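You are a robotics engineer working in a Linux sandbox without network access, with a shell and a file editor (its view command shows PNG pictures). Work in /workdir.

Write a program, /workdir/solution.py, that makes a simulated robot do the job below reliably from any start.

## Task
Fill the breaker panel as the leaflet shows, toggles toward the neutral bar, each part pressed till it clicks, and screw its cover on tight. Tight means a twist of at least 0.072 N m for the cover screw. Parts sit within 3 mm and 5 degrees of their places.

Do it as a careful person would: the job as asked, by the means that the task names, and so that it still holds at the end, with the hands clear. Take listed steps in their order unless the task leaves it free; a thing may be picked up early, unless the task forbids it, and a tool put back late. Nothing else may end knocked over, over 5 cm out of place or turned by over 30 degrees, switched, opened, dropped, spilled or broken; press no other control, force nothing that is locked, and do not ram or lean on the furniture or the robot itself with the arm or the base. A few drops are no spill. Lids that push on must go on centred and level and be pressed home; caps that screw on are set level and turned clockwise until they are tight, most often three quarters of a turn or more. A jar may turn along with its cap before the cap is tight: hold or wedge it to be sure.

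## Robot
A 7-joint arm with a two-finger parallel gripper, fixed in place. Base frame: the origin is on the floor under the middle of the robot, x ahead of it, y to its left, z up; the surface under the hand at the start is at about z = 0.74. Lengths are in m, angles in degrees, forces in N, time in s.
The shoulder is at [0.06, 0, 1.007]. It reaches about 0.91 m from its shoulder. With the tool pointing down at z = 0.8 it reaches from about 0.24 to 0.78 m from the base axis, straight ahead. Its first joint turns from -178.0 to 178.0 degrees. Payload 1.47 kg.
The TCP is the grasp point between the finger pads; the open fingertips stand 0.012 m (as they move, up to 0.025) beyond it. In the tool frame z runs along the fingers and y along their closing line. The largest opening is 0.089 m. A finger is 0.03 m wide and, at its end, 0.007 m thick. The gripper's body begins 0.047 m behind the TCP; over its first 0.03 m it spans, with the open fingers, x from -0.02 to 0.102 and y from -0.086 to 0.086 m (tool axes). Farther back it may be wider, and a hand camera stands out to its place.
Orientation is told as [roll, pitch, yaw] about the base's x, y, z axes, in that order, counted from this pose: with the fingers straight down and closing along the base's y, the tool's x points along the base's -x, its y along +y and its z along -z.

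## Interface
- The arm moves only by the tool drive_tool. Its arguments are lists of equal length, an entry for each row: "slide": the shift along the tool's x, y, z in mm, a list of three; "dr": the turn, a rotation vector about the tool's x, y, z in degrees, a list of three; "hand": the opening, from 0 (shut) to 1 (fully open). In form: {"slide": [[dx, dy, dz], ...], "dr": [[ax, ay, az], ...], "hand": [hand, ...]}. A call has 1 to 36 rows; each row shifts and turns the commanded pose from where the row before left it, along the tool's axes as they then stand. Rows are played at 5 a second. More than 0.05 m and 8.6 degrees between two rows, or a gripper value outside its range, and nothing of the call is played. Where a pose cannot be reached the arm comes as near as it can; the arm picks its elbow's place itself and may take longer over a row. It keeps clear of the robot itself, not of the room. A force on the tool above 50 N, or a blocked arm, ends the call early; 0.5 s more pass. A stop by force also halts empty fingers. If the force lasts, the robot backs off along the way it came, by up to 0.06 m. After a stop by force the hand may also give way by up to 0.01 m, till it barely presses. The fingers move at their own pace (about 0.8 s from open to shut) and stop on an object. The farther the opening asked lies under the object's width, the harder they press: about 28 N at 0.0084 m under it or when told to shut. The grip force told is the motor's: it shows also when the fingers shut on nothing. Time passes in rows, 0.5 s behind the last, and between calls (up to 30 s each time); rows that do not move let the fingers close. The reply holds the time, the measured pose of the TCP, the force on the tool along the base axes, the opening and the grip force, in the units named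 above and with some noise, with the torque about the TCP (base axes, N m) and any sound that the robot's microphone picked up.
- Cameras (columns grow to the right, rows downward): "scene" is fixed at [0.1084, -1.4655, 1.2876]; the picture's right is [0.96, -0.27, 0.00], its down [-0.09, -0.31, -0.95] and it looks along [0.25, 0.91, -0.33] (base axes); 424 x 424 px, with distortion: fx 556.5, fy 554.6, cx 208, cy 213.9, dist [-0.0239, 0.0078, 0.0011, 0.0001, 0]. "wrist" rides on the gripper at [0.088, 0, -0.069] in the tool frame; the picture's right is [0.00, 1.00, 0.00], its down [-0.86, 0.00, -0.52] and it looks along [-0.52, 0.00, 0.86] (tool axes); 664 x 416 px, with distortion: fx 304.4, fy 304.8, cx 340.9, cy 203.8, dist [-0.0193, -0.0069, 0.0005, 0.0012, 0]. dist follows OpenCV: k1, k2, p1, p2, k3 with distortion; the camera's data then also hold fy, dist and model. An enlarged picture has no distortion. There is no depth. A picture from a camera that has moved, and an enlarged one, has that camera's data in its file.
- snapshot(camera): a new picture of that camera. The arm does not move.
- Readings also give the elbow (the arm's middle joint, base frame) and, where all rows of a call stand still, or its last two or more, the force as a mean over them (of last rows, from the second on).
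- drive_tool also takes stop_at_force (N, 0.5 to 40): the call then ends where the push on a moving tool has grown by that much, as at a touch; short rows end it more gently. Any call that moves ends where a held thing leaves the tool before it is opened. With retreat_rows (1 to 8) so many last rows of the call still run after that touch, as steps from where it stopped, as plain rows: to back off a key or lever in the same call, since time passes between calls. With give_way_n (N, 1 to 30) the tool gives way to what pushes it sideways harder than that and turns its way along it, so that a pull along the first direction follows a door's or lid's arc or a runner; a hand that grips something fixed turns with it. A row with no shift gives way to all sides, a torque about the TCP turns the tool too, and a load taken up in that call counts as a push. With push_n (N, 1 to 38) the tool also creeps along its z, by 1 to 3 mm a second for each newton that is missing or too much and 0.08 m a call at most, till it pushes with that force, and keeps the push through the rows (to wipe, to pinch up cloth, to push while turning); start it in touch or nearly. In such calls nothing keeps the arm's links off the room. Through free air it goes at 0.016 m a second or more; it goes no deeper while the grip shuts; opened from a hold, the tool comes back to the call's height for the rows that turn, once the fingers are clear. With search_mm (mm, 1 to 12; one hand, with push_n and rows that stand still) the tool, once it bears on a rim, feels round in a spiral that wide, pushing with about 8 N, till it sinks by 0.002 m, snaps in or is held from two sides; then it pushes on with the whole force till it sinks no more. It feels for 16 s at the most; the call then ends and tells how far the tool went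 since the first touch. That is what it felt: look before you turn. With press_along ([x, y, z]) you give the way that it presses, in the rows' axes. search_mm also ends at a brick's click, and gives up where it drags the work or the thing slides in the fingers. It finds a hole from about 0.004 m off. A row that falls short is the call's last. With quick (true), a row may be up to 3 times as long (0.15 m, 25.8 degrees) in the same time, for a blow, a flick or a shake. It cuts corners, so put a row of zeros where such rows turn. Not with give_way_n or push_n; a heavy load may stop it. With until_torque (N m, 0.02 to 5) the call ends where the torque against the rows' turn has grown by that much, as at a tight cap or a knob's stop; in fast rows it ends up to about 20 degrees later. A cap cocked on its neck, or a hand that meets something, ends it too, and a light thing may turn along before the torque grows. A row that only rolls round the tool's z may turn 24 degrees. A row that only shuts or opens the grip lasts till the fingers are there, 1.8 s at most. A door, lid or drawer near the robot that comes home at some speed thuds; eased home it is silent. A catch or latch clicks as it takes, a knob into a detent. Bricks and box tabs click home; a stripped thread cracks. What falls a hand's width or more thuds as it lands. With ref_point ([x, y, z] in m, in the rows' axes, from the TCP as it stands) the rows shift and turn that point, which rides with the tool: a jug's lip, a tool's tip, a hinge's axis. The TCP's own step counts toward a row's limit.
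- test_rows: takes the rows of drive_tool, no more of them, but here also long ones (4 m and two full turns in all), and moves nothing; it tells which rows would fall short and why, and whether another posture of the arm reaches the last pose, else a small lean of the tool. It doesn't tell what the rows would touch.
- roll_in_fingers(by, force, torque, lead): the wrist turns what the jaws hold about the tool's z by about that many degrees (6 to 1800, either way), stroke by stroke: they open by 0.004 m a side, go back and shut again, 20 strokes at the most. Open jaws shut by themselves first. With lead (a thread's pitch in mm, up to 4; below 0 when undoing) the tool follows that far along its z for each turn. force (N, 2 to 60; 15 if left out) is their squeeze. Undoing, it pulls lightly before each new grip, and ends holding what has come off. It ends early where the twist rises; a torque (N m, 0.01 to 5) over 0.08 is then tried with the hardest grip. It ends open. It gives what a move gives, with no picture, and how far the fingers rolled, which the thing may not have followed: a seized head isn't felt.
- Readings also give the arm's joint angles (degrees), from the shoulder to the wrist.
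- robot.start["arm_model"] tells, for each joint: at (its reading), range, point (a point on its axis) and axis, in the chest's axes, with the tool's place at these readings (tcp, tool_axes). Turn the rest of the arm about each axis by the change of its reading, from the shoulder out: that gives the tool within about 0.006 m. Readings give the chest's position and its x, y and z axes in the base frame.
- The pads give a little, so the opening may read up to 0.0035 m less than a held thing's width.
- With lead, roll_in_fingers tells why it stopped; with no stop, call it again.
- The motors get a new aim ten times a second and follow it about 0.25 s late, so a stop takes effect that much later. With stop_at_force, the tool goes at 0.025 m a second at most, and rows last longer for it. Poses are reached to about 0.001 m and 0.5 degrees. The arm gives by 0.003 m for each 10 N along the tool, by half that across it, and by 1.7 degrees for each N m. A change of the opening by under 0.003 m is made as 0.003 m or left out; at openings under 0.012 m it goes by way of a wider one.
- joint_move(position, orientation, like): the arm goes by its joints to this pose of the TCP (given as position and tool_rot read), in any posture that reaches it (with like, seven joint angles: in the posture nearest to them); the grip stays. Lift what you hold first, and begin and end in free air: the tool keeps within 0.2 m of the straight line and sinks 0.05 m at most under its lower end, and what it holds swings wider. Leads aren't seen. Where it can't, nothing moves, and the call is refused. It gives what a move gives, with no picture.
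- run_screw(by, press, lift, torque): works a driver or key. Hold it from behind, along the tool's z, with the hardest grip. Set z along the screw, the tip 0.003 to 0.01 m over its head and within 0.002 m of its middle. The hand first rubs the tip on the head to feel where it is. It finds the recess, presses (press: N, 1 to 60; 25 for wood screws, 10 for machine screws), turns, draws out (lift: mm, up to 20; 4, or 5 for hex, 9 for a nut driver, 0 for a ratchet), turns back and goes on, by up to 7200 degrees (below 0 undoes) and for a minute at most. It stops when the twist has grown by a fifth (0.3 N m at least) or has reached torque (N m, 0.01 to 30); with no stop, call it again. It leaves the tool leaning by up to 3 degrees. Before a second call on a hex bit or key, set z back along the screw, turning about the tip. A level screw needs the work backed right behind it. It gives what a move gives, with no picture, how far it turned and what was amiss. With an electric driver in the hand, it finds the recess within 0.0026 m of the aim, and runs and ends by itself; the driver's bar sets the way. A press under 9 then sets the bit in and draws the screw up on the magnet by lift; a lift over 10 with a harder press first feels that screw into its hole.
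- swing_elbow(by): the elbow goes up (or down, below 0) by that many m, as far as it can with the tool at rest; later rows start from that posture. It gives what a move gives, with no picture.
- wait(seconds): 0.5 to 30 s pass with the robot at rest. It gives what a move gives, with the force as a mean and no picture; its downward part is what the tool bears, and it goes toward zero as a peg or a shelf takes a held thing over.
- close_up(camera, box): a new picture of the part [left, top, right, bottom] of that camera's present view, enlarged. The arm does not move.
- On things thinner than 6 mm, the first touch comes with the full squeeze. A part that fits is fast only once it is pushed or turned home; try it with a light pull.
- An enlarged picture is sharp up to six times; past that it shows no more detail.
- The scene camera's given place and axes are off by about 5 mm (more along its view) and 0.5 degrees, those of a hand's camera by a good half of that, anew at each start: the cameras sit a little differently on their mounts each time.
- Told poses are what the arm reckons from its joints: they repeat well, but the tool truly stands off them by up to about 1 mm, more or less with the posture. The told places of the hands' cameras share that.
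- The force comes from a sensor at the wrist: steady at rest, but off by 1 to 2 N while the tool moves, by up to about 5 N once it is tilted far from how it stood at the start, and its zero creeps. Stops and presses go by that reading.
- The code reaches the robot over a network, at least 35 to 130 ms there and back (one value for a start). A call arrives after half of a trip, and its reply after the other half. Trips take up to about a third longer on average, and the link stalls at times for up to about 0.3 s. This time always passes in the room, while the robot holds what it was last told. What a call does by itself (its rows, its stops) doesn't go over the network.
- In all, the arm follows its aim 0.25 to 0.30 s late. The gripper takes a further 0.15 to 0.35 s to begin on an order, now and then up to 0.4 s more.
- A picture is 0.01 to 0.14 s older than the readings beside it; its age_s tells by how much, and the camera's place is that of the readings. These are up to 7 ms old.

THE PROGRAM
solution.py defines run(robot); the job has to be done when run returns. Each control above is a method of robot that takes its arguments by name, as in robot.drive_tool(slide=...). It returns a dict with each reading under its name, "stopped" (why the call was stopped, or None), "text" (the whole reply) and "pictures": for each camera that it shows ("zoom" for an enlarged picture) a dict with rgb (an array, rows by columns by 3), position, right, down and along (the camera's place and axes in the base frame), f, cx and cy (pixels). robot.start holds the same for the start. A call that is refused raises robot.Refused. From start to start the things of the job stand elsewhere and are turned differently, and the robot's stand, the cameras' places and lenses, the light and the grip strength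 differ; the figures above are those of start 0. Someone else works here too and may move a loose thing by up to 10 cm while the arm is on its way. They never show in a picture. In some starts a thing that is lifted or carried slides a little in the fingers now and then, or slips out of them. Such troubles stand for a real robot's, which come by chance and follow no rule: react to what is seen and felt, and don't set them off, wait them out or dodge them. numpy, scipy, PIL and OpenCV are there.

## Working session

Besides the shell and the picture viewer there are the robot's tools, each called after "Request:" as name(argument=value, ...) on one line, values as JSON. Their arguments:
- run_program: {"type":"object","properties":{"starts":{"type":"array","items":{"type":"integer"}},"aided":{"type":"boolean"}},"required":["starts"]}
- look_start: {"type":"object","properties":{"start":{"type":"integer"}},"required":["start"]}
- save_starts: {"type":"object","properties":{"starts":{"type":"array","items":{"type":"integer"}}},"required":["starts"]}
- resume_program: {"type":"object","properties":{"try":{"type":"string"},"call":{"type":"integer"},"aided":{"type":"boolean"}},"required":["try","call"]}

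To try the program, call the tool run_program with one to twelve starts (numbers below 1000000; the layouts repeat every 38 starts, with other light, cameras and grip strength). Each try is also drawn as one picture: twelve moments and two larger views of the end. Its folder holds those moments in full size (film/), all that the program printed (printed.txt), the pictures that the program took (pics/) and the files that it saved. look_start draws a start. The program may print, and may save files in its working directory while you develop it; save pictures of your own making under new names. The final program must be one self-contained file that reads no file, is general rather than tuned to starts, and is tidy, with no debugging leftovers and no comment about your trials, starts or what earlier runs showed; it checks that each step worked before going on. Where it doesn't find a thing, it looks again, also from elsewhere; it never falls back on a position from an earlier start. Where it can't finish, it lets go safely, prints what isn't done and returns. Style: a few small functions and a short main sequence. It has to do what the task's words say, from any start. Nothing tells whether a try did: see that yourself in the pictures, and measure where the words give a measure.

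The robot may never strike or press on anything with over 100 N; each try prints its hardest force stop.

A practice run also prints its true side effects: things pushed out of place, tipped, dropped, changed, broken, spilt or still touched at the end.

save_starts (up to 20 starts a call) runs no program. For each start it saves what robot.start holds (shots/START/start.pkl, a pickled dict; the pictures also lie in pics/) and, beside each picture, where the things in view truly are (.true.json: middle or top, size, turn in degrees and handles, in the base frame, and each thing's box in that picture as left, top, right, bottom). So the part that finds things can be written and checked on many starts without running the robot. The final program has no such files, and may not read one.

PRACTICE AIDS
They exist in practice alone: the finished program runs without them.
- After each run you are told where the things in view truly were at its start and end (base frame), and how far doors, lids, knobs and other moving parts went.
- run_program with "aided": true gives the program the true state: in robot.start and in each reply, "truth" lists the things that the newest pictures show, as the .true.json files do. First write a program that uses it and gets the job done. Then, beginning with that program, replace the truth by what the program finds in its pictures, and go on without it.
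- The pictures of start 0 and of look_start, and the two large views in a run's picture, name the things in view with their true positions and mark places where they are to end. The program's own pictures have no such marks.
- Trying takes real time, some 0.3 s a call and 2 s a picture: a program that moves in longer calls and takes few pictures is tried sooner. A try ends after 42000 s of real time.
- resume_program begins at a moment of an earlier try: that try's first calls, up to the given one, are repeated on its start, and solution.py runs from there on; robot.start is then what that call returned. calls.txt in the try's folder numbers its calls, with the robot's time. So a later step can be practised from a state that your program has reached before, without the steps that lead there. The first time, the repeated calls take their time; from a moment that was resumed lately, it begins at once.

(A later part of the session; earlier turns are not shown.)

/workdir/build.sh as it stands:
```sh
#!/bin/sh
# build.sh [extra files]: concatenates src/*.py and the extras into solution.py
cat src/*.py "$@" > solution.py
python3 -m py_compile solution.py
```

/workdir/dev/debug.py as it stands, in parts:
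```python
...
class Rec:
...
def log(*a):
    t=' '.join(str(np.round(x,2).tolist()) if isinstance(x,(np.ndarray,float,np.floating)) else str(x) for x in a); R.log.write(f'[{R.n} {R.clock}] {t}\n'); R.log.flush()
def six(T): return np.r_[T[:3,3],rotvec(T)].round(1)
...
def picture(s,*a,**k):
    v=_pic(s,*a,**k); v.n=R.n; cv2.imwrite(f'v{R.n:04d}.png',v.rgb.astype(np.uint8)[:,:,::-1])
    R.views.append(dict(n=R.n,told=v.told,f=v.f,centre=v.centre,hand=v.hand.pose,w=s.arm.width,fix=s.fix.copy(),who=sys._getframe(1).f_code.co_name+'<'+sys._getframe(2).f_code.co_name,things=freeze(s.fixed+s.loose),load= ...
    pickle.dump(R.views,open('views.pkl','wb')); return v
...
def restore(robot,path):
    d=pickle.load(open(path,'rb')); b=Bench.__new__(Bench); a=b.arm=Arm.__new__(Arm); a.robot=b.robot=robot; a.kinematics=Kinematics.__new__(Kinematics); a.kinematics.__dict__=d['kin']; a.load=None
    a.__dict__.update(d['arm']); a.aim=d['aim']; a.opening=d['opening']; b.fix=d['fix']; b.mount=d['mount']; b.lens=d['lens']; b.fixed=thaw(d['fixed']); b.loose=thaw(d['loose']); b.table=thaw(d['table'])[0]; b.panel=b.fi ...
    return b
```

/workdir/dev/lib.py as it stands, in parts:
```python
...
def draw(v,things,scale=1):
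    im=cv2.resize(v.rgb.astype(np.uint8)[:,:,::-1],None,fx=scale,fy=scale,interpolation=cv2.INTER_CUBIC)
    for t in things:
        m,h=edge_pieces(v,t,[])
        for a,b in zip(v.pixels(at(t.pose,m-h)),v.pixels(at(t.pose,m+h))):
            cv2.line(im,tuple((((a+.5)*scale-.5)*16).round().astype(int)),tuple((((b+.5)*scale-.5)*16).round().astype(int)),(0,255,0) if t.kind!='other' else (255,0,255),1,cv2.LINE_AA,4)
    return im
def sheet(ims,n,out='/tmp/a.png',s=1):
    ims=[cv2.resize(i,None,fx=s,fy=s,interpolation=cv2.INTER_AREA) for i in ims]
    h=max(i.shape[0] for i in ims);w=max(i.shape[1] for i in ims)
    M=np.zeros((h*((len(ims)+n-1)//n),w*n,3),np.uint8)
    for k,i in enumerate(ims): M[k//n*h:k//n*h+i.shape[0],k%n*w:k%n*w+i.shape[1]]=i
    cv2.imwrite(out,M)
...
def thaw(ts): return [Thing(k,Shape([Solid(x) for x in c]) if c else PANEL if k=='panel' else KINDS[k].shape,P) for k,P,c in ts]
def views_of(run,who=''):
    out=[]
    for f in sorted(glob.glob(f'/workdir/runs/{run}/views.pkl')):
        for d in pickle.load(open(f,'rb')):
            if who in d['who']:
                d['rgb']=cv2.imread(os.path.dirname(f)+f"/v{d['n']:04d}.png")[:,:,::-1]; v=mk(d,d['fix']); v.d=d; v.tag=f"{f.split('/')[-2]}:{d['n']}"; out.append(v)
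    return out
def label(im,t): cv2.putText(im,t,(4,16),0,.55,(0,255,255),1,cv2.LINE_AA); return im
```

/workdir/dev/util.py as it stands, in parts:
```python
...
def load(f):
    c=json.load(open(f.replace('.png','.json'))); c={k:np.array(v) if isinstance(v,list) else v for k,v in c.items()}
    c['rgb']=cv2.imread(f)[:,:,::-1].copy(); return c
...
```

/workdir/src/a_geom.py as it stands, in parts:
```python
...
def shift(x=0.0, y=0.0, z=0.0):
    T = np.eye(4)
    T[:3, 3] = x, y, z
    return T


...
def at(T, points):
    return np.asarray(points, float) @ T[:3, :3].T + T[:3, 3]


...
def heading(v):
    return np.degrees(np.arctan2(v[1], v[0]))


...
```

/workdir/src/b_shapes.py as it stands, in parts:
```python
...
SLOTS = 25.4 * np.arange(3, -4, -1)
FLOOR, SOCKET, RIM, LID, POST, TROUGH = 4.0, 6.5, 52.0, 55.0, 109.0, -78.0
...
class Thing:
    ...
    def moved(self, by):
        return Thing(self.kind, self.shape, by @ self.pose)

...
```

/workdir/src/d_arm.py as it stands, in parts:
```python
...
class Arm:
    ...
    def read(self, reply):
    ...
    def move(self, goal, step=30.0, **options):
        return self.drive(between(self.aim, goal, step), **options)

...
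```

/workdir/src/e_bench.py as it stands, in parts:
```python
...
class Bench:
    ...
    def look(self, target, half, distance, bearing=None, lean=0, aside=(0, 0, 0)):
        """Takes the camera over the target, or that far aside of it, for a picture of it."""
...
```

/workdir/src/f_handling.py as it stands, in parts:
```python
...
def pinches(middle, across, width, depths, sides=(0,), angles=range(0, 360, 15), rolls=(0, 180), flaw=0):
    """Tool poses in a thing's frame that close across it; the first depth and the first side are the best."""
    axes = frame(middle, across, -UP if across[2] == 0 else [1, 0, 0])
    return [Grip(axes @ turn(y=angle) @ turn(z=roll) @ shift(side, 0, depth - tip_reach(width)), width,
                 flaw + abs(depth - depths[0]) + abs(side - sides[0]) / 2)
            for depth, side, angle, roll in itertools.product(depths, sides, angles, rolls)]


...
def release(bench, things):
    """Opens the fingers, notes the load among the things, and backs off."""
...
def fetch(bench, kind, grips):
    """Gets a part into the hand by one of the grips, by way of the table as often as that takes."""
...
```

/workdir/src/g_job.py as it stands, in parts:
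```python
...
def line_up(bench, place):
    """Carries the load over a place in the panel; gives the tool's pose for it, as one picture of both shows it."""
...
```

Request:
run_program(starts=[9,15,16,18,13,17])

```text
start 9: the program ran to its end; ended at 972 s after 468 calls; force stops 0; side effects: none; picture: runs/023_start9/film.png
truly, at the start (base frame, m): panel cover middle [0.453, 0.23, 0.75], turned -179.0 degrees; fifteen amp breaker middle [0.624, -0.488, 0.752], turned 89.0 degrees; twenty amp breaker middle [0.347, 0.041, 0.752], turned 47.0 degrees; thirty amp breaker middle [0.401, -0.44, 0.752], turned 23.0 degrees; blank filler middle [0.493, -0.224, 0.77], turned -93.0 degrees; twenty amp breaker middle [0.334, -0.432, 0.752], turned 103.0 degrees; fifteen amp breaker middle [0.33, -0.081, 0.752], turned 108.0 degrees; twenty amp breaker middle [0.671, -0.021, 0.752], turned -144.0 degrees; neutral bar middle [0.656, 0.196, 0.746], turned -163.0 degrees; cover screw middle [0.659, -0.231, 0.744], turned -164.0 degrees; cover screw middle [0.352, -0.196, 0.743], turned -169.0 degrees
truly, at the end (base frame, m): panel cover middle [0.453, 0.23, 0.75], turned -179.0 degrees; fifteen amp breaker middle [0.624, -0.488, 0.752], turned 89.0 degrees; twenty amp breaker middle [0.535, 0.021, 0.782], turned -90.0 degrees; thirty amp breaker middle [0.535, -0.005, 0.782], turned -90.0 degrees; blank filler middle [0.493, -0.224, 0.77], turned -93.0 degrees; twenty amp breaker middle [0.334, -0.432, 0.752], turned 106.0 degrees; fifteen amp breaker middle [0.535, 0.046, 0.782], turned -90.0 degrees; twenty amp breaker middle [0.671, -0.021, 0.752], turned -144.0 degrees; neutral bar middle [0.67, 0.202, 0.79], turned 90.0 degrees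; cover screw middle [0.352, -0.196, 0.743], turned -169.0 degrees; cross screwdriver middle [0.596, -0.289, 0.755], turned -86.0 degrees; breaker panel leaflet middle [0.843, -0.093, 0.873], turned -94.0 degrees
no clear way for the arm
Trying again: the blue part did not click.
Trying again: the blue part has slipped out.
Trying again: the red part did not click.
Trying again: the red part did not click.
Trying again: the green part has slipped out.
Trying again: the green part did not click.
Trying again: the green part did not click.

start 15: the program ran to its end; ended at 579 s after 284 calls; force stops 0; side effects: none; picture: runs/023_start15/film.png
truly, at the start (base frame, m): panel cover middle [0.436, 0.327, 0.75], turned -22.0 degrees; fifteen amp breaker middle [0.67, 0.052, 0.752], turned -14.0 degrees; twenty amp breaker middle [0.34, -0.42, 0.752], turned 121.0 degrees; thirty amp breaker middle [0.527, -0.334, 0.752], turned -134.0 degrees; blank filler middle [0.548, -0.21, 0.752], turned 146.0 degrees; twenty amp breaker middle [0.352, -0.148, 0.752], turned -159.0 degrees; fifteen amp breaker middle [0.442, -0.18, 0.776], turned 107.0 degrees; twenty amp breaker middle [0.471, -0.522, 0.752], turned 128.0 degrees; neutral bar middle [0.673, 0.188, 0.746], turned 92.0 degrees; cover screw middle [0.408, -0.314, 0.743], turned 122.0 degrees; cover screw middle [0.434, -0.375, 0.743], turned 164.0 degrees; cross screwdriver middle [0.652, -0.284, 0.755], turned -98.0 degrees; breaker panel leaflet middle [0.84, -0.057, 0.873], turned -93.0 degrees
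truly, at the end (base frame, m): panel cover middle [0.436, 0.327, 0.75], turned -22.0 degrees; fifteen amp breaker middle [0.67, 0.052, 0.752], turned -14.0 degrees; twenty amp breaker middle [0.34, -0.42, 0.752], turned 121.0 degrees; thirty amp breaker middle [0.535, -0.005, 0.782], turned -90.0 degrees; blank filler middle [0.557, -0.21, 0.752], turned 156.0 degrees; twenty amp breaker middle [0.535, 0.021, 0.782], turned -90.0 degrees; fifteen amp breaker middle [0.535, 0.046, 0.782], turned -90.0 degrees; twenty amp breaker middle [0.471, -0.522, 0.752], turned 128.0 degrees; neutral bar middle [0.723, 0.223, 0.746], turned 92.0 degrees; cover screw middle [0.408, -0.314, 0.743], turned 122.0 degrees; cover screw middle [0.434, -0.375, 0.743], turned 164.0 degrees; breaker panel leaflet middle [0.84, -0.057, 0.873], turned -93.0 degrees; cross screwdriver middle [0.652, -0.284, 0.755], turned -98.0 degrees
the fingers missed the bar part
Trying again: the blue part did not click.
Trying again: the blue part did not click.
Trying again: the green part has slipped out.

start 16: the program ran to its end; ended at 516 s after 243 calls; force stops 0; side effects: panel slot5 on the floor; picture: runs/023_start16/film.png
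truly, at the start (base frame, m): panel cover middle [0.128, 0.582, 0.75], turned -114.0 degrees; fifteen amp breaker middle [0.567, 0.041, 0.752], turned -56.0 degrees; twenty amp breaker middle [0.72, -0.006, 0.752], turned 15.0 degrees; thirty amp breaker middle [0.613, 0.179, 0.752], turned -68.0 degrees; blank filler middle [0.576, 0.397, 0.752], turned -134.0 degrees; twenty amp breaker middle [0.622, -0.096, 0.752], turned -34.0 degrees; fifteen amp breaker middle [0.366, 0.172, 0.752], turned -135.0 degrees; twenty amp breaker middle [0.452, 0.083, 0.752], turned -70.0 degrees; neutral bar middle [0.274, 0.715, 0.746], turned 137.0 degrees; cover screw middle [0.526, 0.141, 0.743], turned -99.0 degrees; cover screw middle [0.655, 0.049, 0.743], turned -157.0 degrees; cross screwdriver middle [0.711, 0.238, 0.755], turned -38.0 degrees; breaker panel leaflet middle [0.565, 0.651, 0.873], turned -53.0 degrees
truly, at the end (base frame, m): panel cover middle [0.128, 0.582, 0.75], turned -114.0 degrees; fifteen amp breaker middle [0.567, 0.041, 0.752], turned -56.0 degrees; twenty amp breaker middle [0.72, -0.006, 0.752], turned 15.0 degrees; thirty amp breaker middle [0.613, 0.179, 0.752], turned -68.0 degrees; blank filler middle [0.576, 0.397, 0.752], turned -134.0 degrees; twenty amp breaker middle [0.622, -0.096, 0.752], turned -34.0 degrees; fifteen amp breaker middle [0.28, 0.116, 0.059], turned 127.0 degrees; twenty amp breaker middle [0.452, 0.083, 0.752], turned -70.0 degrees; neutral bar middle [0.313, 0.585, 0.748], turned 60.0 degrees; cover screw middle [0.526, 0.141, 0.743], turned -99.0 degrees; cover screw middle [0.655, 0.049, 0.743], turned -157.0 degrees; cross screwdriver middle [0.711, 0.238, 0.755], turned -38.0 degrees; breaker panel leaflet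 middle [0.565, 0.651, 0.873], turned -53.0 degrees
the bar part did not click
Trying again: the blue part did not click.
Trying again: the blue part did not click.
Trying again: the blue part did not click.
the blue part has slipped out

start 18: the program ran to its end; ended at 296 s after 143 calls; force stops 0; side effects: none; picture: runs/023_start18/film.png
truly, at the start (base frame, m): panel cover middle [0.392, 0.247, 0.75], turned -101.0 degrees; fifteen amp breaker middle [0.607, -0.169, 0.752], turned -50.0 degrees; twenty amp breaker middle [0.294, -0.029, 0.752], turned 86.0 degrees; thirty amp breaker middle [0.298, -0.168, 0.752], turned 61.0 degrees; blank filler middle [0.288, -0.562, 0.752], turned 28.0 degrees; twenty amp breaker middle [0.611, -0.551, 0.752], turned -25.0 degrees; fifteen amp breaker middle [0.296, -0.439, 0.752], turned -5.0 degrees; twenty amp breaker middle [0.333, -0.299, 0.752], turned 101.0 degrees; neutral bar middle [0.594, 0.1, 0.746], turned 36.0 degrees; cover screw middle [0.339, -0.372, 0.743], turned -176.0 degrees; cover screw middle [0.395, -0.245, 0.743], turned 157.0 degrees; cross screwdriver middle [0.539, -0.351, 0.755], turned -67.0 degrees; breaker panel leaflet middle [0.781, -0.09, 0.873], turned -91.0 degrees
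truly, at the end (base frame, m): panel cover middle [0.392, 0.247, 0.75], turned -101.0 degrees; fifteen amp breaker middle [0.607, -0.169, 0.752], turned -50.0 degrees; twenty amp breaker middle [0.485, -0.029, 0.782], turned -90.0 degrees; thirty amp breaker middle [0.485, -0.055, 0.782], turned -90.0 degrees; blank filler middle [0.288, -0.562, 0.752], turned 28.0 degrees; twenty amp breaker middle [0.611, -0.551, 0.752], turned -25.0 degrees; fifteen amp breaker middle [0.485, -0.004, 0.782], turned -90.0 degrees; twenty amp breaker middle [0.333, -0.299, 0.752], turned 101.0 degrees; neutral bar middle [0.605, 0.181, 0.746], turned 36.0 degrees; cover screw middle [0.339, -0.372, 0.743], turned -176.0 degrees; cover screw middle [0.395, -0.245, 0.743], turned 157.0 degrees; breaker panel leaflet middle [0.781, -0.09, 0.873], turned -91.0 degrees; cross screwdriver middle [0.539, -0.351, 0.755], turned -67.0 degrees
the fingers missed the bar part

start 13: the program ran to its end; ended at 1118 s after 540 calls; force stops 0; side effects: none; picture: runs/023_start13/film.png
truly, at the start (base frame, m): panel cover middle [0.11, 0.619, 0.75], turned 117.0 degrees; fifteen amp breaker middle [0.517, 0.081, 0.752], turned -32.0 degrees; twenty amp breaker middle [0.279, 0.324, 0.752], turned 45.0 degrees; thirty amp breaker middle [0.588, -0.028, 0.752], turned 59.0 degrees; blank filler middle [0.38, 0.209, 0.752], turned -172.0 degrees; twenty amp breaker middle [0.619, 0.191, 0.752], turned -171.0 degrees; fifteen amp breaker middle [0.808, 0.06, 0.752], turned 82.0 degrees; twenty amp breaker middle [0.48, 0.192, 0.752], turned -45.0 degrees; neutral bar middle [0.399, 0.722, 0.746], turned 88.0 degrees; cover screw middle [0.628, 0.03, 0.743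], turned -172.0 degrees; cover screw middle [0.601, 0.05, 0.743], turned -121.0 degrees
truly, at the end (base frame, m): panel cover middle [0.11, 0.619, 0.75], turned 117.0 degrees; fifteen amp breaker middle [0.381, 0.446, 0.782], turned -45.0 degrees; twenty amp breaker middle [0.399, 0.428, 0.782], turned -45.0 degrees; thirty amp breaker middle [0.417, 0.41, 0.782], turned -45.0 degrees; blank filler middle [0.38, 0.209, 0.752], turned -172.0 degrees; twenty amp breaker middle [0.619, 0.191, 0.752], turned -171.0 degrees; fifteen amp breaker middle [0.808, 0.06, 0.752], turned 82.0 degrees; twenty amp breaker middle [0.48, 0.192, 0.752], turned -45.0 degrees; neutral bar middle [0.171, 0.419, 0.748], turned 90.0 degrees; cover screw middle [0.628, 0.03, 0.743], turned -172.0 degrees; cover screw middle [0.601, 0.05, 0.743], turned -121.0 degrees; breaker panel leaflet middle [0.641, 0.562, 0.873], turned -44.0 degrees; cross screwdriver middle [0.678, 0.277, 0.755], turned -56.0 degrees
the bar part did not click
Trying again: no clear way for the arm.
Trying again: the blue part did not click.
Trying again: the blue part did not click.
Trying again: no clear way for the arm.
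Trying again: no clear way for the arm.
Trying again: the red part did not click.
Trying again: the red part did not click.
Trying again: the green part did not click.
Trying again: the green part did not click.

start 17: the program ran to its end; ended at 555 s after 255 calls; force stops 0; side effects: panel slot0 is still touched; picture: runs/023_start17/film.png
truly, at the start (base frame, m): panel cover middle [0.533, 0.283, 0.75], turned -4.0 degrees; fifteen amp breaker middle [0.349, -0.321, 0.752], turned -91.0 degrees; twenty amp breaker middle [0.341, -0.11, 0.752], turned -64.0 degrees; thirty amp breaker middle [0.481, -0.547, 0.752], turned 99.0 degrees; blank filler middle [0.352, -0.556, 0.752], turned 159.0 degrees; twenty amp breaker middle [0.695, -0.434, 0.752], turned 102.0 degrees; fifteen amp breaker middle [0.335, -0.218, 0.752], turned -162.0 degrees; twenty amp breaker middle [0.487, -0.303, 0.752], turned 2.0 degrees; neutral bar middle [0.672, -0.059, 0.746], turned 133.0 degrees; cover screw middle [0.484, -0.4, 0.743], turned -108.0 degrees; cover screw middle [0.327, -0.399, 0.744], turned -157.0 degrees
truly, at the end (base frame, m): panel cover middle [0.533, 0.283, 0.75], turned -4.0 degrees; fifteen amp breaker middle [0.535, -0.006, 0.813], turned -90.0 degrees; twenty amp breaker middle [0.341, -0.11, 0.752], turned -64.0 degrees; thirty amp breaker middle [0.481, -0.547, 0.752], turned 99.0 degrees; blank filler middle [0.352, -0.556, 0.752], turned 159.0 degrees; twenty amp breaker middle [0.695, -0.434, 0.752], turned 102.0 degrees; fifteen amp breaker middle [0.504, -0.034, 0.765], turned -148.0 degrees; twenty amp breaker middle [0.487, -0.303, 0.752], turned 2.0 degrees; neutral bar middle [0.413, 0.118, 0.748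], turned 150.0 degrees; cover screw middle [0.484, -0.4, 0.743], turned -108.0 degrees; cover screw middle [0.327, -0.4, 0.743], turned -104.0 degrees; breaker panel leaflet middle [0.84, -0.012, 0.873], turned -87.0 degrees; cross screwdriver middle [0.588, -0.331, 0.755], turned -73.0 degrees
something is in the way of the bar part
Trying again: something is in the way of the blue part.
Trying again: the blue part has slipped out.
Trying again: something is in the way of the blue part.
Trying again: something is in the way of the blue part.
something is in the way of the blue part
```

```bash
cd /workdir; grep -hE "drive2[0-9] \{'stop_at_force': 40" runs/023_start{15,18,16}/log.txt | cut -c1-200 | head -30; for s in 9 15 18 17; do echo == $s; sed -n '/CHECKPOINT survey/,/END/p' runs/023_start$s/log.txt | grep -E "^\[|stopped|heard" | cut -c1-210; done
```

```text
  76 160.5 drive21 {'stop_at_force': 40} [535.4, 40.9, 818.3] [0.2, -0.3, 90.1] F[-2.1, -1.2, -0.4] M[-0.03, 0.24, 0.03] w38.0 ['stopped in row 17: the force on the tool changed by as much as was ask'
  83 172.6 drive21 {'stop_at_force': 40} [535.2, 40.9, 820.1] [-0.1, -0.3, 90.0] F[-2.7, -0.3, 1.5] M[-0.01, 0.06, -0.01] w38.0 ['stopped in row 16: the force on the tool changed by as much as was ask
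  90 184.6 drive21 {'stop_at_force': 40} [535.5, 40.8, 820.2] [-0.4, -0.3, 90.1] F[-0.9, -0.3, 0.0] M[0.0, -0.01, 0.0] w38.0 ['stopped in row 16: the force on the tool changed by as much as was ask']
  123 260.7 drive20 {'stop_at_force': 40} [534.8, 40.9, 819.6] [-0.3, -0.2, 90.0] F[-1.8, -0.9, 1.1] M[0.02, -0.08, -0.01] w38.0 ['stopped in row 16: the force on the tool changed by as much as was as
  130 272.7 drive21 {'stop_at_force': 40} [534.7, 40.8, 819.9] [-0.5, -0.2, 90.1] F[-1.3, -0.7, 0.3] M[0.06, -0.01, -0.01] w38.0 ['stopped in row 16: the force on the tool changed by as much as was as
  137 284.8 drive21 {'stop_at_force': 40} [535.1, 40.6, 819.6] [-0.1, -0.1, 90.2] F[-2.6, 0.3, 1.5] M[0.1, 0.06, -0.05] w38.0 ['stopped in row 17: the force on the tool changed by as much as was ask']
  170 356.4 drive20 {'stop_at_force': 40} [535.3, 40.5, 817.3] [0.5, -1.0, 90.1] F[-0.7, -2.4, -1.5] M[0.15, 0.12, 0.02] w38.0 ['heard: snap', 'stopped in row 20: the force on the tool changed by as m
  201 418.2 drive20 {'stop_at_force': 40} [535.2, 15.1, 815.7] [0.0, -0.3, 90.1] F[-1.4, -0.4, 0.7] M[0.01, -0.08, 0.01] w38.0 ['heard: snap', 'stopped in row 20: the force on the tool changed by as m
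  280 576.0 drive20 {'stop_at_force': 40} [534.9, -9.7, 815.6] [0.0, -0.2, 89.9] F[-1.5, -0.2, 0.6] M[-0.02, -0.09, 0.03] w38.0 ['heard: snap', 'stopped in row 20: the force on the tool changed by as 
  77 169.8 drive20 {'stop_at_force': 40} [484.8, -8.9, 815.2] [0.0, -0.2, 90.0] F[0.2, 0.2, -2.3] M[-0.08, -0.13, 0.05] w37.9 ['heard: snap', 'stopped in row 19: the force on the tool changed by as mu
  108 234.3 drive21 {'stop_at_force': 40} [484.6, -34.3, 815.1] [0.0, -0.1, 90.0] F[-0.5, 0.0, 0.2] M[-0.07, -0.05, 0.01] w37.9 ['heard: snap', 'stopped in row 20: the force on the tool changed by as 
  137 292.6 drive21 {'stop_at_force': 40} [484.8, -59.7, 815.2] [0.0, 0.0, 90.0] F[-0.5, -0.6, 0.5] M[0.04, -0.05, 0.06] w37.9 ['heard: snap', 'stopped in row 19: the force on the tool changed by as m
  70 146.3 drive21 {'stop_at_force': 40} [380.6, 337.3, 790.1] [0.1, -0.7, 135.1] F[-0.8, -1.4, 1.6] M[0.0, 0.05, -0.01] w11.9 ['stopped in row 20: the force on the tool changed by as much as was ask'
  77 157.9 drive20 {'stop_at_force': 40} [376.9, 340.8, 791.0] [0.0, -4.0, 134.7] F[-0.7, -1.6, 2.0] M[0.04, 0.0, -0.02] w11.9 ['stopped in row 14: the force on the tool changed by as much as was ask'
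  84 169.2 drive21 {'stop_at_force': 40} [376.9, 340.8, 790.9] [-0.2, -3.7, 134.9] F[-0.1, -1.0, 1.0] M[0.04, -0.01, 0.01] w11.9 ['stopped in row 14: the force on the tool changed by as much as was as
  130 279.6 drive20 {'stop_at_force': 40} [383.7, 441.6, 821.9] [0.5, -0.2, 135.2] F[-2.4, -3.4, 3.2] M[-0.01, 0.11, 0.05] w38.3 ['stopped in row 17: the force on the tool changed by as much as was as
  137 292.3 drive21 {'stop_at_force': 40} [383.5, 441.6, 819.9] [-0.2, -1.1, 135.4] F[-1.4, -0.8, 0.2] M[0.02, 0.05, 0.02] w38.3 ['stopped in row 19: the force on the tool changed by as much as was as
  144 304.6 drive21 {'stop_at_force': 40} [384.7, 441.5, 821.0] [-0.1, -1.6, 135.0] F[-1.8, -1.8, 3.0] M[0.0, 0.02, 0.01] w38.3 ['stopped in row 18: the force on the tool changed by as much as was ask
  177 380.2 drive20 {'stop_at_force': 40} [384.0, 442.8, 818.2] [0.2, 0.2, 135.2] F[-0.5, -0.8, -0.8] M[0.01, 0.06, 0.0] w38.1 ['stopped in row 17: the force on the tool changed by as much as was ask'
  184 392.1 drive20 {'stop_at_force': 40} [384.1, 443.1, 819.6] [0.0, 0.1, 135.2] F[-2.1, -2.0, 1.6] M[-0.07, 0.07, 0.0] w38.1 ['stopped in row 16: the force on the tool changed by as much as was ask'
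  191 404.2 drive21 {'stop_at_force': 40} [384.0, 442.6, 819.0] [0.1, -0.2, 135.0] F[-1.0, -1.5, -1.1] M[-0.04, 0.05, 0.02] w38.1 ['stopped in row 17: the force on the tool changed by as much as was a
  224 481.5 drive20 {'stop_at_force': 40} [384.0, 441.1, 823.1] [0.7, -1.2, 135.2] F[-2.1, -3.1, 2.6] M[-0.09, 0.08, 0.03] w38.3 ['stopped in row 17: the force on the tool changed by as much as was as
  231 494.5 drive21 {'stop_at_force': 40} [387.1, 444.6, 821.4] [-1.0, -1.7, 135.4] F[-0.5, -1.3, 0.6] M[-0.04, -0.06, 0.0] w38.9 ['stopped in row 21: the force on the tool changed by as much as was a
  238 507.6 drive21 {'stop_at_force': 40} [388.5, 445.1, 821.4] [-1.7, -3.0, 134.8] F[-0.3, -0.5, 0.8] M[0.05, -0.08, 0.01] w38.9 ['stopped in row 21: the force on the tool changed by as much as was a
== 9
[28 44.3] CHECKPOINT survey
[30 60.4] fit rolled_by_studs bar q 0.1599999964237213 [-1.0, 0.1, 0.0, 0.0, 0.0, 0.1]
[30 60.4] fit rolled_by_studs bar q 0.9300000071525574 [-0.0, -0.0, 0.0, -0.0, 0.0, 0.0]
[30 60.4] fit rolled_by_studs bar q 0.6200000047683716 [0.6, -2.9, 0.0, 0.0, -0.0, -0.3]
[30 60.4] fit rolled_by_studs bar q 0.5400000214576721 [-1.6, -0.1, 0.0, 0.0, 0.0, 0.1]
[30 60.4] locate bar [656.1, 197.2, 746.0] up [-1.0, 0.0, 0.0]
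[30 60.4] next_move bar [656.0, 197.0, 746.0] w 16 flaw 8.0 slant 30.0 -> 60.0 [670.0, 200.0, 790.0] cpu 1.57
[33 69.3] fit take bar q 0.8399999737739563 [0.8, 0.2, 0.0, 0.0, 0.0, -0.0]
[39 84.8] fit carry bar q 0.8799999952316284 [-0.8, 0.3, 1.7, -0.0, -0.5, 0.0]
  41 90.8 drive8 {'stop_at_force': 2.5} [643.0, 202.2, 805.9] [-0.3, 60.5, 179.7] F[-0.1, 0.2, 0.5] M[0.06, 0.02, 0.05] w15.9 ['stopped in row 8: the force on the tool changed by as much as was aske']
[43 94.0] next_move bar [670.0, 200.0, 790.0] w 12 flaw 8.0 slant 60.0 -> 30.0 [370.0, 420.0, 750.0] cpu 0.1
[44 95.3] take TROUBLE no clear way for the arm
[44 95.3] END no clear way for the arm
== 15
[28 41.9] CHECKPOINT survey
[30 60.6] fit rolled_by_studs bar q 0.15000000596046448 [0.2, 0.8, 0.0, 0.0, 0.0, -0.1]
[30 60.6] fit rolled_by_studs bar q 0.949999988079071 [-0.0, -0.0, 0.0, 0.0, 0.0, -0.0]
[30 60.6] fit rolled_by_studs bar q 0.6399999856948853 [-3.1, -0.2, 0.0, -0.0, -0.0, 0.3]
[30 60.6] fit rolled_by_studs bar q 0.5400000214576721 [0.2, -1.4, 0.0, 0.0, 0.0, -0.1]
[30 60.6] locate bar [674.8, 188.4, 746.0] up [-1.0, 0.0, 0.0]
[30 60.6] next_move bar [675.0, 188.0, 746.0] w 16 flaw 8.0 slant 30.0 -> 60.0 [630.0, 200.0, 790.0] cpu 1.24
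[33 67.1] fit take bar q 0.8600000143051147 [0.0, -0.4, 0.0, 0.0, -0.0, -0.2]
[35 72.6] take TROUBLE the fingers missed the bar part
[35 72.6] END the fingers missed the bar part
== 18
[28 41.9] CHECKPOINT survey
[30 59.2] fit rolled_by_studs bar q 0.14000000059604645 [-0.5, -0.8, 0.0, 0.0, 0.0, -0.1]
[30 59.2] fit rolled_by_studs bar q 0.9200000166893005 [0.0, 0.0, 0.0, 0.0, -0.0, 0.0]
[30 59.2] fit rolled_by_studs bar q 0.6000000238418579 [-1.9, 2.5, 0.0, 0.0, 0.0, 0.2]
[30 59.2] fit rolled_by_studs bar q 0.5 [-1.0, -1.2, 0.0, 0.0, -0.0, -0.1]
[30 59.2] locate bar [594.0, 98.5, 746.0] up [-1.0, 0.0, 0.0]
[30 59.2] next_move bar [594.0, 98.0, 746.0] w 16 flaw 8.0 slant 30.0 -> 60.0 [570.0, 140.0, 790.0] cpu 1.0
[33 65.7] fit take bar q 0.9399999976158142 [0.6, 0.1, 0.0, 0.0, 0.0, -0.1]
[35 71.0] take TROUBLE the fingers missed the bar part
[35 71.0] END the fingers missed the bar part
== 17
[28 44.0] CHECKPOINT survey
[30 64.5] fit rolled_by_studs bar q 0.1599999964237213 [-0.3, 0.8, 0.0, 0.0, 0.0, 0.1]
[30 64.5] fit rolled_by_studs bar q 0.9700000286102295 [0.0, -0.0, 0.0, 0.0, -0.0, 0.0]
[30 64.5] fit rolled_by_studs bar q 0.6600000262260437 [-2.1, -1.9, 0.0, -0.0, 0.0, -0.5]
[30 64.5] fit rolled_by_studs bar q 0.5600000023841858 [-0.9, 1.2, 0.0, 0.0, 0.0, 0.1]
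[30 64.5] locate bar [673.0, -57.0, 746.0] up [-1.0, 0.0, 0.0]
[30 64.5] next_move bar [673.0, -57.0, 746.0] w 16 flaw 4.0 slant 15.0 -> 75.0 [410.0, 120.0, 790.0] cpu 1.7
[33 72.2] fit take bar q 0.9700000286102295 [0.3, -0.6, 0.0, 0.0, -0.0, -0.0]
[41 93.6] fit carry bar q 0.9300000071525574 [0.9, 0.3, 0.4, 0.0, 0.0, -0.0]
  43 99.4 drive7 {'stop_at_force': 2.5} [424.1, 140.8, 795.8] [0.1, 74.9, 59.9] F[1.2, -1.6, -0.2] M[-0.04, 0.1, -0.24] w16.0 ['stopped in row 6: the force on the tool changed by as much as was aske']
[45 102.8] next_move bar [410.0, 120.0, 790.0] w 12 flaw 8.0 slant 60.0 -> 30.0 [410.0, 120.0, 750.0] cpu 0.12
[48 107.5] fit take bar q 0.7400000095367432 [0.2, -0.6, 0.0, -0.0, -0.0, -1.0]
[53 121.5] fit carry bar q 0.8500000238418579 [2.8, 0.4, -2.4, -0.0, 1.2, -0.0]
  55 127.3 drive8 {'stop_at_force': 2.5} [399.9, 125.1, 773.6] [0.2, -30.9, -30.2] F[0.3, -0.2, 0.9] M[0.02, 0.1, -0.01] w12.1 ['stopped in row 6: the force on the tool changed by as much as was aske']
[57 130.5] next_move bar [410.0, 120.0, 750.0] w 12 flaw 0.0 slant 0.0 cpu 0.01
[60 133.9] fit take bar q 0.4000000059604645 [-0.6, 0.3, 0.0, 0.0, 0.0, -0.1]
[65 143.5] fit carry bar q 0.6600000262260437 [4.1, 0.2, -3.6, -0.0, 2.0, -0.0]
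[65 143.5] fit line_up panel q 1.0 [-0.5, -0.1, 0.0, 0.0, 0.0, -0.0]
  67 149.1 drive13 {'stop_at_force': 5} [456.3, -83.1, 795.8] [0.1, -2.0, -89.9] F[0.7, 0.1, 0.0] M[-0.02, 0.0, -0.05] w12.1 ['stopped in row 13: the force on the tool changed by as much as was ask']
[67 149.1] press_home TROUBLE something is in the way of the bar part
[67 149.1] END something is in the way of the bar part
```

```bash
cd /workdir; for s in 9 15 16 17; do echo == $s; grep -B5 -E "slipped" runs/023_start$s/log.txt | grep -v "^\[.*TROUBLE" | cut -c1-190; done; grep -h "fit carry" runs/023_*/log.txt | awk '{print $5,$7,$8,$9,$10,$12}' | tr -d '[],' | awk '{ if ($3*$3+$5*$5>4 || $6*$6>2 || $2<0.75) printf "%s %.2f (%s %s %s r%s); ",$1,$2,$3,$4,$5,$6; n++} END {print n}'
```

```text
== 9
  125 277.5 joint0  [366.5, -298.5, 885.0] [0.1, -0.2, 0.0] F[0.0, 0.0, 0.1] M[0.0, 0.02, 0.0] w49.7 
[126 277.5] fit take blue q 0.8999999761581421 [0.0, 0.0, 0.0, 0.0, 0.0, 0.0]
  127 281.3 drive15 {'stop_at_force': 5} [366.5, -298.8, 809.5] [0.1, -0.2, 0.1] F[0.0, 0.1, -0.1] M[-0.01, 0.01, 0.0] w49.7 
  128 283.2 drive2  [366.6, -299.1, 810.3] [0.1, -0.2, 0.1] F[-0.16, 0.07, -0.03] M[-0.04, -0.01, -0.01] w38.1 
  129 284.9 drive6  [366.7, -298.8, 885.7] [0.0, -0.4, 0.1] F[-0.1, 0.1, -0.3] M[-0.01, 0.0, 0.0] w25.9 ['stopped in row 6: the held thing left the tool; the commanded pose is ']
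--
[319 677.3] fit take green q 0.8999999761581421 [0.5, -0.2, 0.0, 0.0, 0.0, 0.2]
  320 681.2 drive15 {'stop_at_force': 5} [365.4, -300.4, 810.1] [0.1, -0.1, 0.4] F[-0.5, 0.0, -0.1] M[-0.01, -0.08, 0.0] w49.7 
  321 683.1 drive2  [365.4, -300.3, 810.2] [0.1, -0.1, 0.4] F[-0.52, 0.14, 0.12] M[-0.03, -0.09, -0.01] w38.1 
  322 685.0 drive6  [365.6, -300.2, 884.7] [0.1, -0.1, 0.4] F[-0.3, 0.0, -1.2] M[-0.02, -0.03, -0.01] w38.1 
  323 686.3 joint0  [431.2, -236.9, 887.6] [-0.1, 0.2, 24.0] F[0.3, 0.6, -0.6] M[-0.01, 0.01, -0.05] w0.0 ['stopped: the held thing left the tool; the commanded pose is now the m']
== 15
[222 458.9] fit take green q 0.8700000047683716 [-2.4, 0.7, 0.0, 0.0, 0.0, 0.1]
  223 462.7 drive15 {'stop_at_force': 5} [402.4, -238.9, 809.9] [-0.2, 0.1, 0.2] F[0.0, -0.2, -0.5] M[0.0, 0.01, 0.0] w49.6 
  224 464.3 drive2  [402.4, -238.9, 810.1] [-0.2, 0.1, 0.2] F[-0.04, -0.29, -0.41] M[0.0, 0.02, -0.01] w38.0 
  225 466.1 drive6  [402.6, -239.3, 885.1] [-0.2, 0.1, 0.2] F[-0.2, -0.4, -1.9] M[0.03, -0.02, -0.01] w38.0 
  226 467.6 joint0  [482.8, -140.4, 889.8] [0.6, -0.5, 42.8] F[2.0, 6.1, -0.2] M[-0.51, 0.13, 0.06] w0.0 ['stopped: the held thing left the tool; the commanded pose is now the m']
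== 16
  238 507.6 drive21 {'stop_at_force': 40} [388.5, 445.1, 821.4] [-1.7, -3.0, 134.8] F[-0.3, -0.5, 0.8] M[0.05, -0.08, 0.01] w38.9 ['stopped in row 21: the force on the tool changed by as muc
  239 509.8 drive8  [384.3, 439.8, 892.8] [0.0, -3.1, 134.7] F[-0.3, -0.5, -1.2] M[0.05, -0.06, -0.01] w38.9 
  240 512.0 drive8  [383.8, 439.6, 968.5] [0.0, -3.1, 135.2] F[-0.2, -0.5, -1.0] M[0.05, -0.06, 0.0] w38.9 
  241 516.0 joint0  [326.8, 278.8, 904.9] [-0.2, 0.3, -65.4] F[0.4, 0.2, 0.2] M[-0.03, 0.0, 0.0] w17.3 ['stopped: the held thing left the tool; the commanded pose is now the m']
[241 516.0] END the blue part has slipped out
== 17
  146 336.3 joint0  [534.9, -7.8, 891.7] [-0.1, 0.2, 90.1] F[-0.2, 0.2, -1.5] M[-0.04, -0.03, -0.01] w38.0 
[147 336.3] fit carry blue q 0.8799999952316284 [-0.7, -0.2, -0.8, -0.0, 0.3, -0.0]
[147 336.3] fit line_up panel q 1.0 [-0.0, 0.0, 0.0, 0.0, 0.0, 0.0]
  148 337.4 drive1  [535.0, -11.4, 886.4] [-0.2, 0.2, 90.1] F[0.2, 0.0, -0.3] M[-0.01, 0.02, -0.01] w30.8 
  149 337.9 drive13 {'stop_at_force': 5} [534.8, -11.4, 886.1] [-0.1, 0.2, 90.1] F[0.0, 0.1, -0.3] M[-0.02, 0.01, -0.01] w0.0 ['stopped in row 1: the held thing left the tool; the commanded 
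bar 0.82 (0.7 -0.1 -1.8 r2.6); red 0.80 (-0.5 0.3 0.3 r3.4); green 0.93 (-0.1 -0.4 1.1 r2.4); blue 0.82 (0.6 0.2 4.5 r0.3); blue 0.89 (-0.2 0.4 3.5 r0.7); green 0.65 (1.9 0.3 -2.1 r8.8); green 0.70 (0.2 0.1 0.4 r0.0); bar 0.93 (3.2 -0.2 -3.7 r0.9); bar 0.51 (-0.6 -0.0 1.3 r0.7); bar 0.78 (6.3 0.0 -7.4 r3.8); blue 0.90 (-0.5 0.2 3.6 r0.1); blue 0.74 (0.4 -1.2 -1.2 r0.7); blue 0.90 (0.1 0.3 5.0 r1.2); blue 0.65 (0.5 -1.5 -2.2 r0.3); blue 0.61 (-0.6 0.1 0.2 r1.7); bar 0.85 (2.8 0.4 -2.4 r1.2); bar 0.66 (4.1 0.2 -3.6 r2.0); blue 0.78 (4.5 -0.5 -3.3 r2.2); blue 0.80 (-1.7 -0.5 2.1 r-3.7); red 0.96 (0.5 -0.4 4.1 r-0.8); red 0.94 (0.0 -0.3 -2.6 r0.6); red 0.86 (0.6 -0.5 4.7 r0.6); red 0.77 (0.6 -0.4 -2.5 r0.3); red 0.63 (-0.9 -1.0 0.7 r1.3); green 0.82 (0.7 -0.3 4.2 r0.7); 103
```

```bash
cd /workdir; python3 - <<'E'
exec(open('/workdir/dev/lib.py').read())
V=[v for v in views_of('023_start1[367]') if any(f[0]=='bar' for f in v.d['fits']) and 'locate' not in v.d['who']]
sheet([label(draw(v,thaw([(f[0],f[2],None) for f in v.d['fits'][:1]])),v.tag+' '+v.d['who']+''.join(f' {f[3]:.2f}' for f in v.d['fits'])) for v in V[:20]],4,s=.75)
E
```

```text
(no output)
```

View /tmp/a.png

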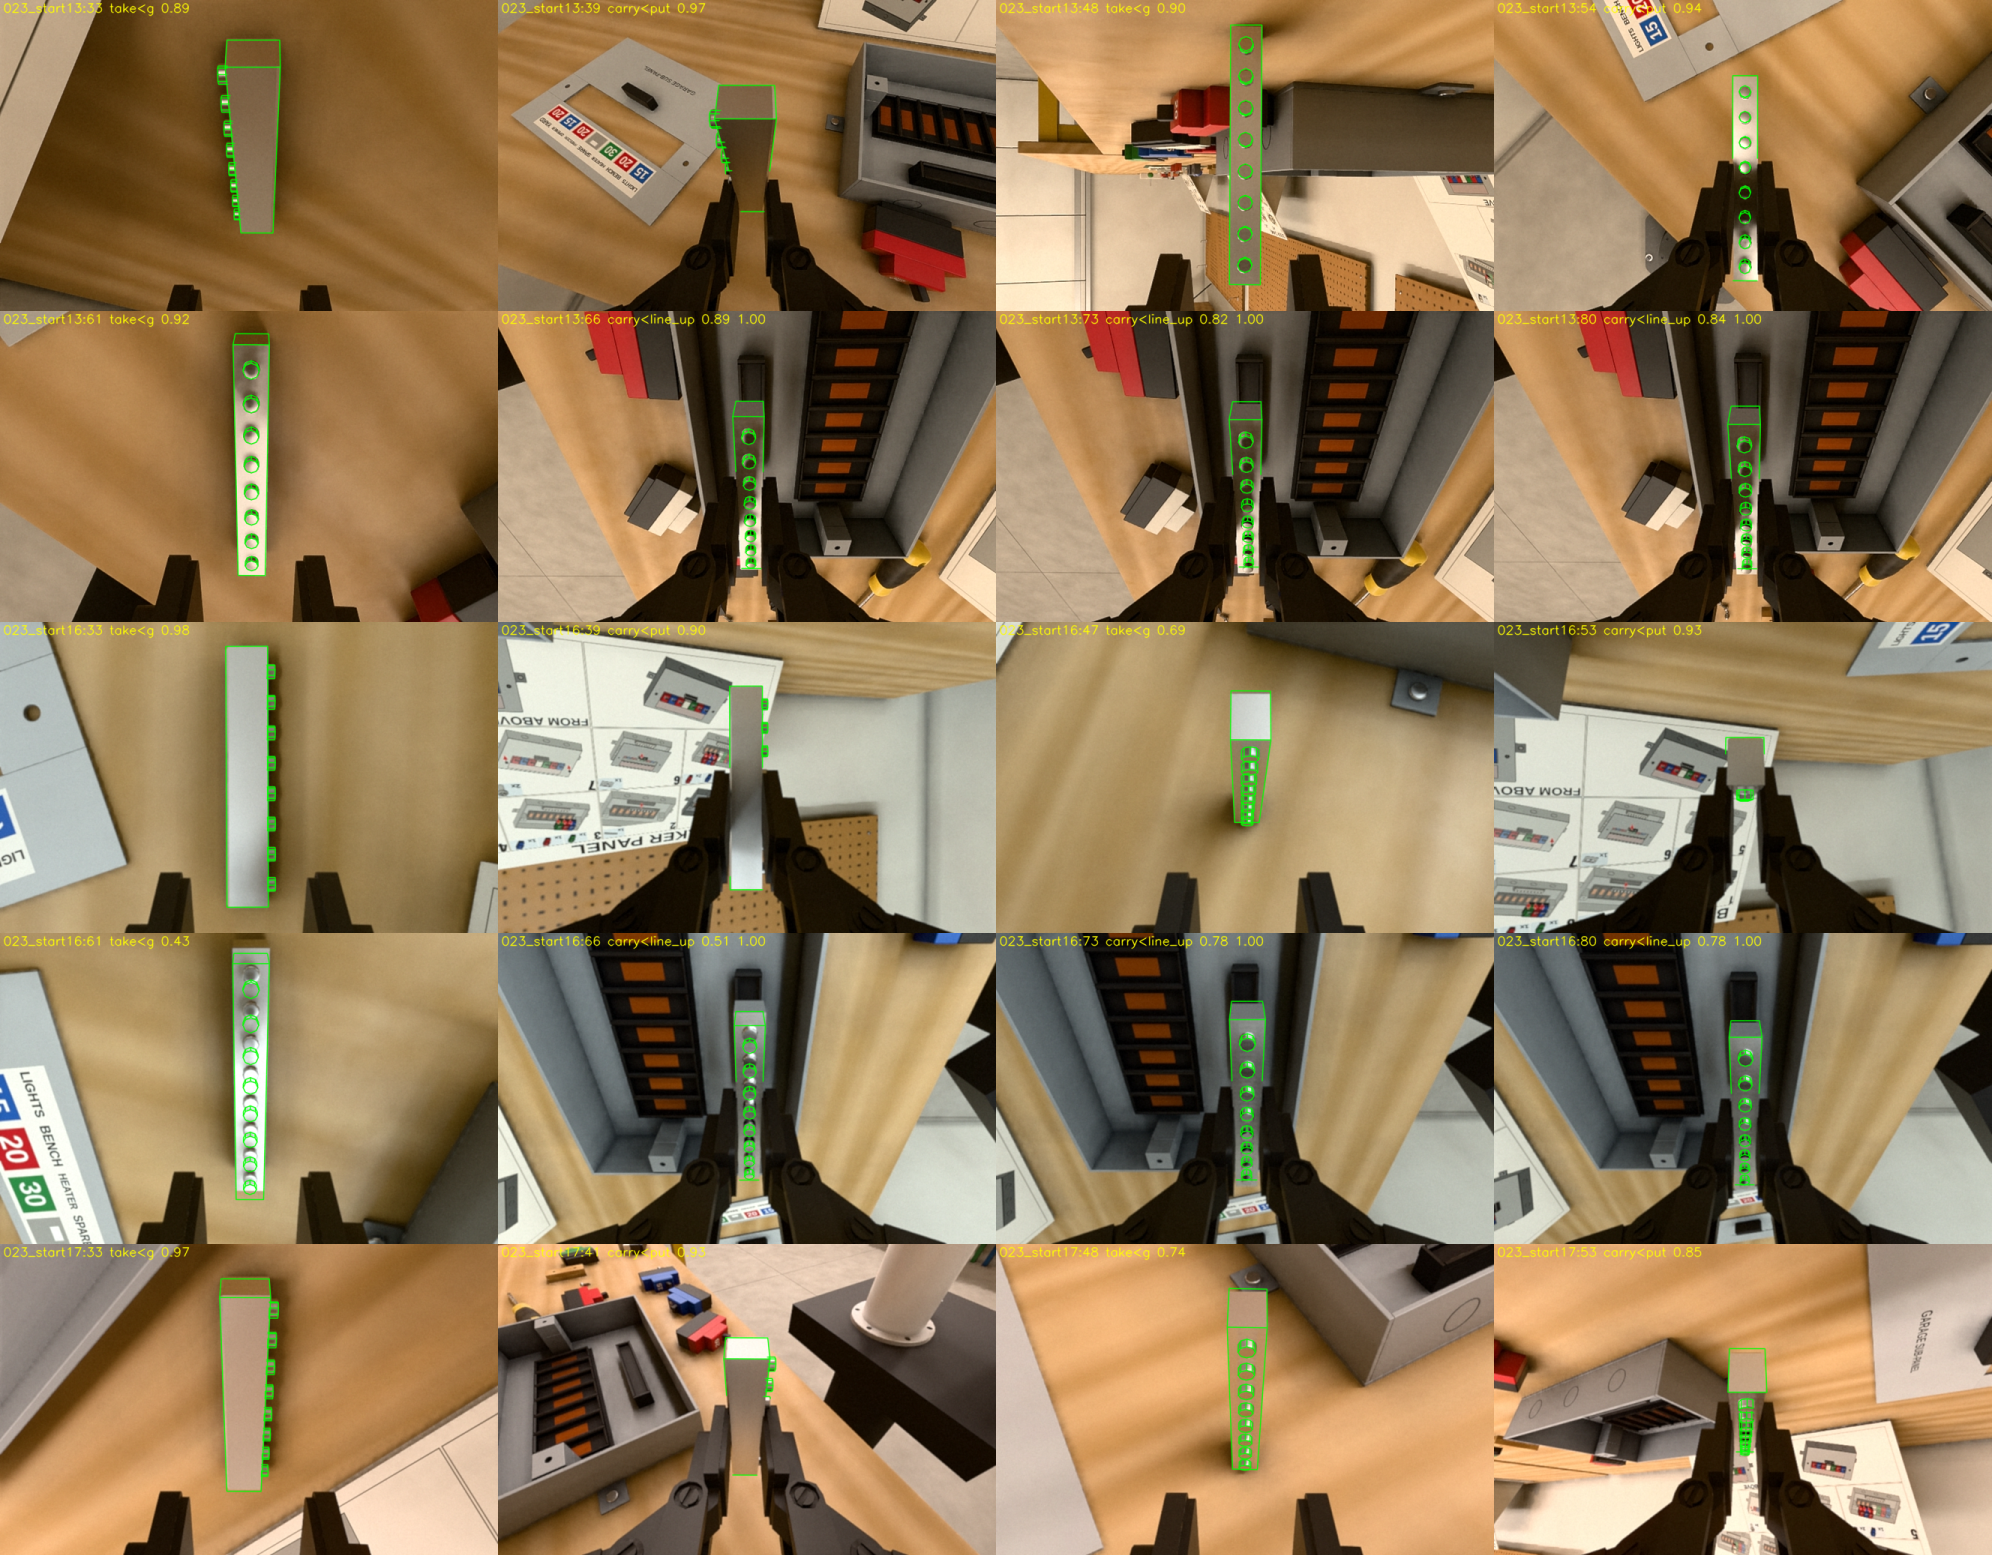

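```bash
cd /workdir
grep -n "CHECKPOINT\|END" runs/023_start13/log.txt runs/023_start16/log.txt; grep -B3 "no clear way" runs/023_start13/log.txt | cut -c1-170
cat > dev/m2.py <<'E'
def press(arm):
    for _ in range(10):
        arm.move(shift(*0.15 * arm.force[:2], -3) @ arm.aim)
        if 'snap' in arm.text or arm.stopped: break
def run(robot):
    global R; R=robot=Rec(robot)
    b=restore(robot,'/workdir/runs/023_start13/ck_survey.pkl'); arm=b.arm
    for s,d in (([[0,0,20]]*3,[[0,0,0]]*3),([[0,0,20],[0,0,0],[0,0,0],[0,0,0]],[[0,0,0],[0,0,150],[0,0,150],[0,0,150]]),([[0,0,20],[600,0,0]],[[0,0,0]]*2)):
        print(robot.test_rows(slide=s,dr=d,hand=[0]*len(s))) if 0 else print(robot.r.test_rows(slide=s,dr=d,hand=[0]*len(s)))
    fetch(b, 'blue', pinches([0, 0, 53], [1, 0, 0], 38, [7], [5], angles=[0], rolls=[180]))
    pose=line_up(b,shift(0,SLOTS[0],SOCKET)); arm.move(shift(z=8)@pose,5,stop_at_force=5); b.picture(arm.load.moved(arm.pose).middle,75); arm.move(shift(z=3)@pose); press(arm); release(b,b.fixed)
    fetch(b, "bar", pinches([0, 0, 0], [1, 0, 0], 12, [0], angles=[0]))
    pose=line_up(b,shift(TROUGH,0,26)); log('pose',six(pose)); arm.move(shift(z=8)@pose,5,stop_at_force=5); b.picture(arm.load.moved(arm.pose).middle,75); arm.move(shift(z=-8)@pose,1,stop_at_force=3); press(arm); release(b,b.fixed)
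    for az in (0,90): b.look(at(b.panel.pose,[TROUGH,0,26]),70,200,heading(b.panel.pose[:3,0])+az,25)
E
./build.sh dev/debug.py dev/m2.py
```

```text
runs/023_start13/log.txt:17:[28 39.5] CHECKPOINT survey
runs/023_start13/log.txt:88:[85 170.5] END the bar part did not click
runs/023_start13/log.txt:250:[250 522.0] CHECKPOINT blue76
runs/023_start13/log.txt:413:[413 854.1] CHECKPOINT red51
runs/023_start13/log.txt:541:[536 1117.5] CHECKPOINT green25
runs/023_start16/log.txt:17:[28 38.6] CHECKPOINT survey
runs/023_start16/log.txt:87:[85 171.2] END the bar part did not click
runs/023_start16/log.txt:247:[241 516.0] END the blue part has slipped out
  117 245.5 drive6  [442.3, 20.7, 802.1] [-0.4, 60.1, -150.2] F[-0.1, 0.1, -0.5] M[-0.06, -0.04, -0.08] w83.5 
[117 245.5] next_move blue [510.0, 60.0, 775.0] w 38 flaw 0.0 slant 0.0 cpu 0.01
  118 247.2 drive2  [442.5, 20.8, 802.2] [-0.4, 60.1, -150.2] F[-0.18, 0.12, -0.43] M[-0.06, -0.03, -0.07] w49.7 
[118 247.2] take TROUBLE no clear way for the arm
--
[252 523.6] locate red [279.3, 325.2, 752.2] up [0.0, -1.0, 0.0]
[252 523.6] next_move red [279.0, 325.0, 752.0] w 72 flaw 8.5 slant 45.0 -> 45.0 [510.0, 60.0, 775.0] cpu 0.09
  253 526.2 drive2  [237.0, 366.9, 908.3] [0.1, 18.3, 135.2] F[0.14, -0.32, 0.11] M[0.03, 0.03, 0.04] w84.5 
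[253 526.2] take TROUBLE no clear way for the arm
--
[268 554.8] locate red [279.1, 325.2, 752.2] up [0.0, -1.0, 0.0]
[268 554.8] next_move red [279.0, 325.0, 752.0] w 72 flaw 8.5 slant 45.0 -> 45.0 [510.0, 60.0, 775.0] cpu 0.09
  269 557.4 drive2  [225.8, 299.8, 908.3] [0.0, 18.4, -155.3] F[0.14, -0.21, -0.04] M[0.01, 0.04, 0.02] w83.5 
[269 557.4] take TROUBLE no clear way for the arm
```

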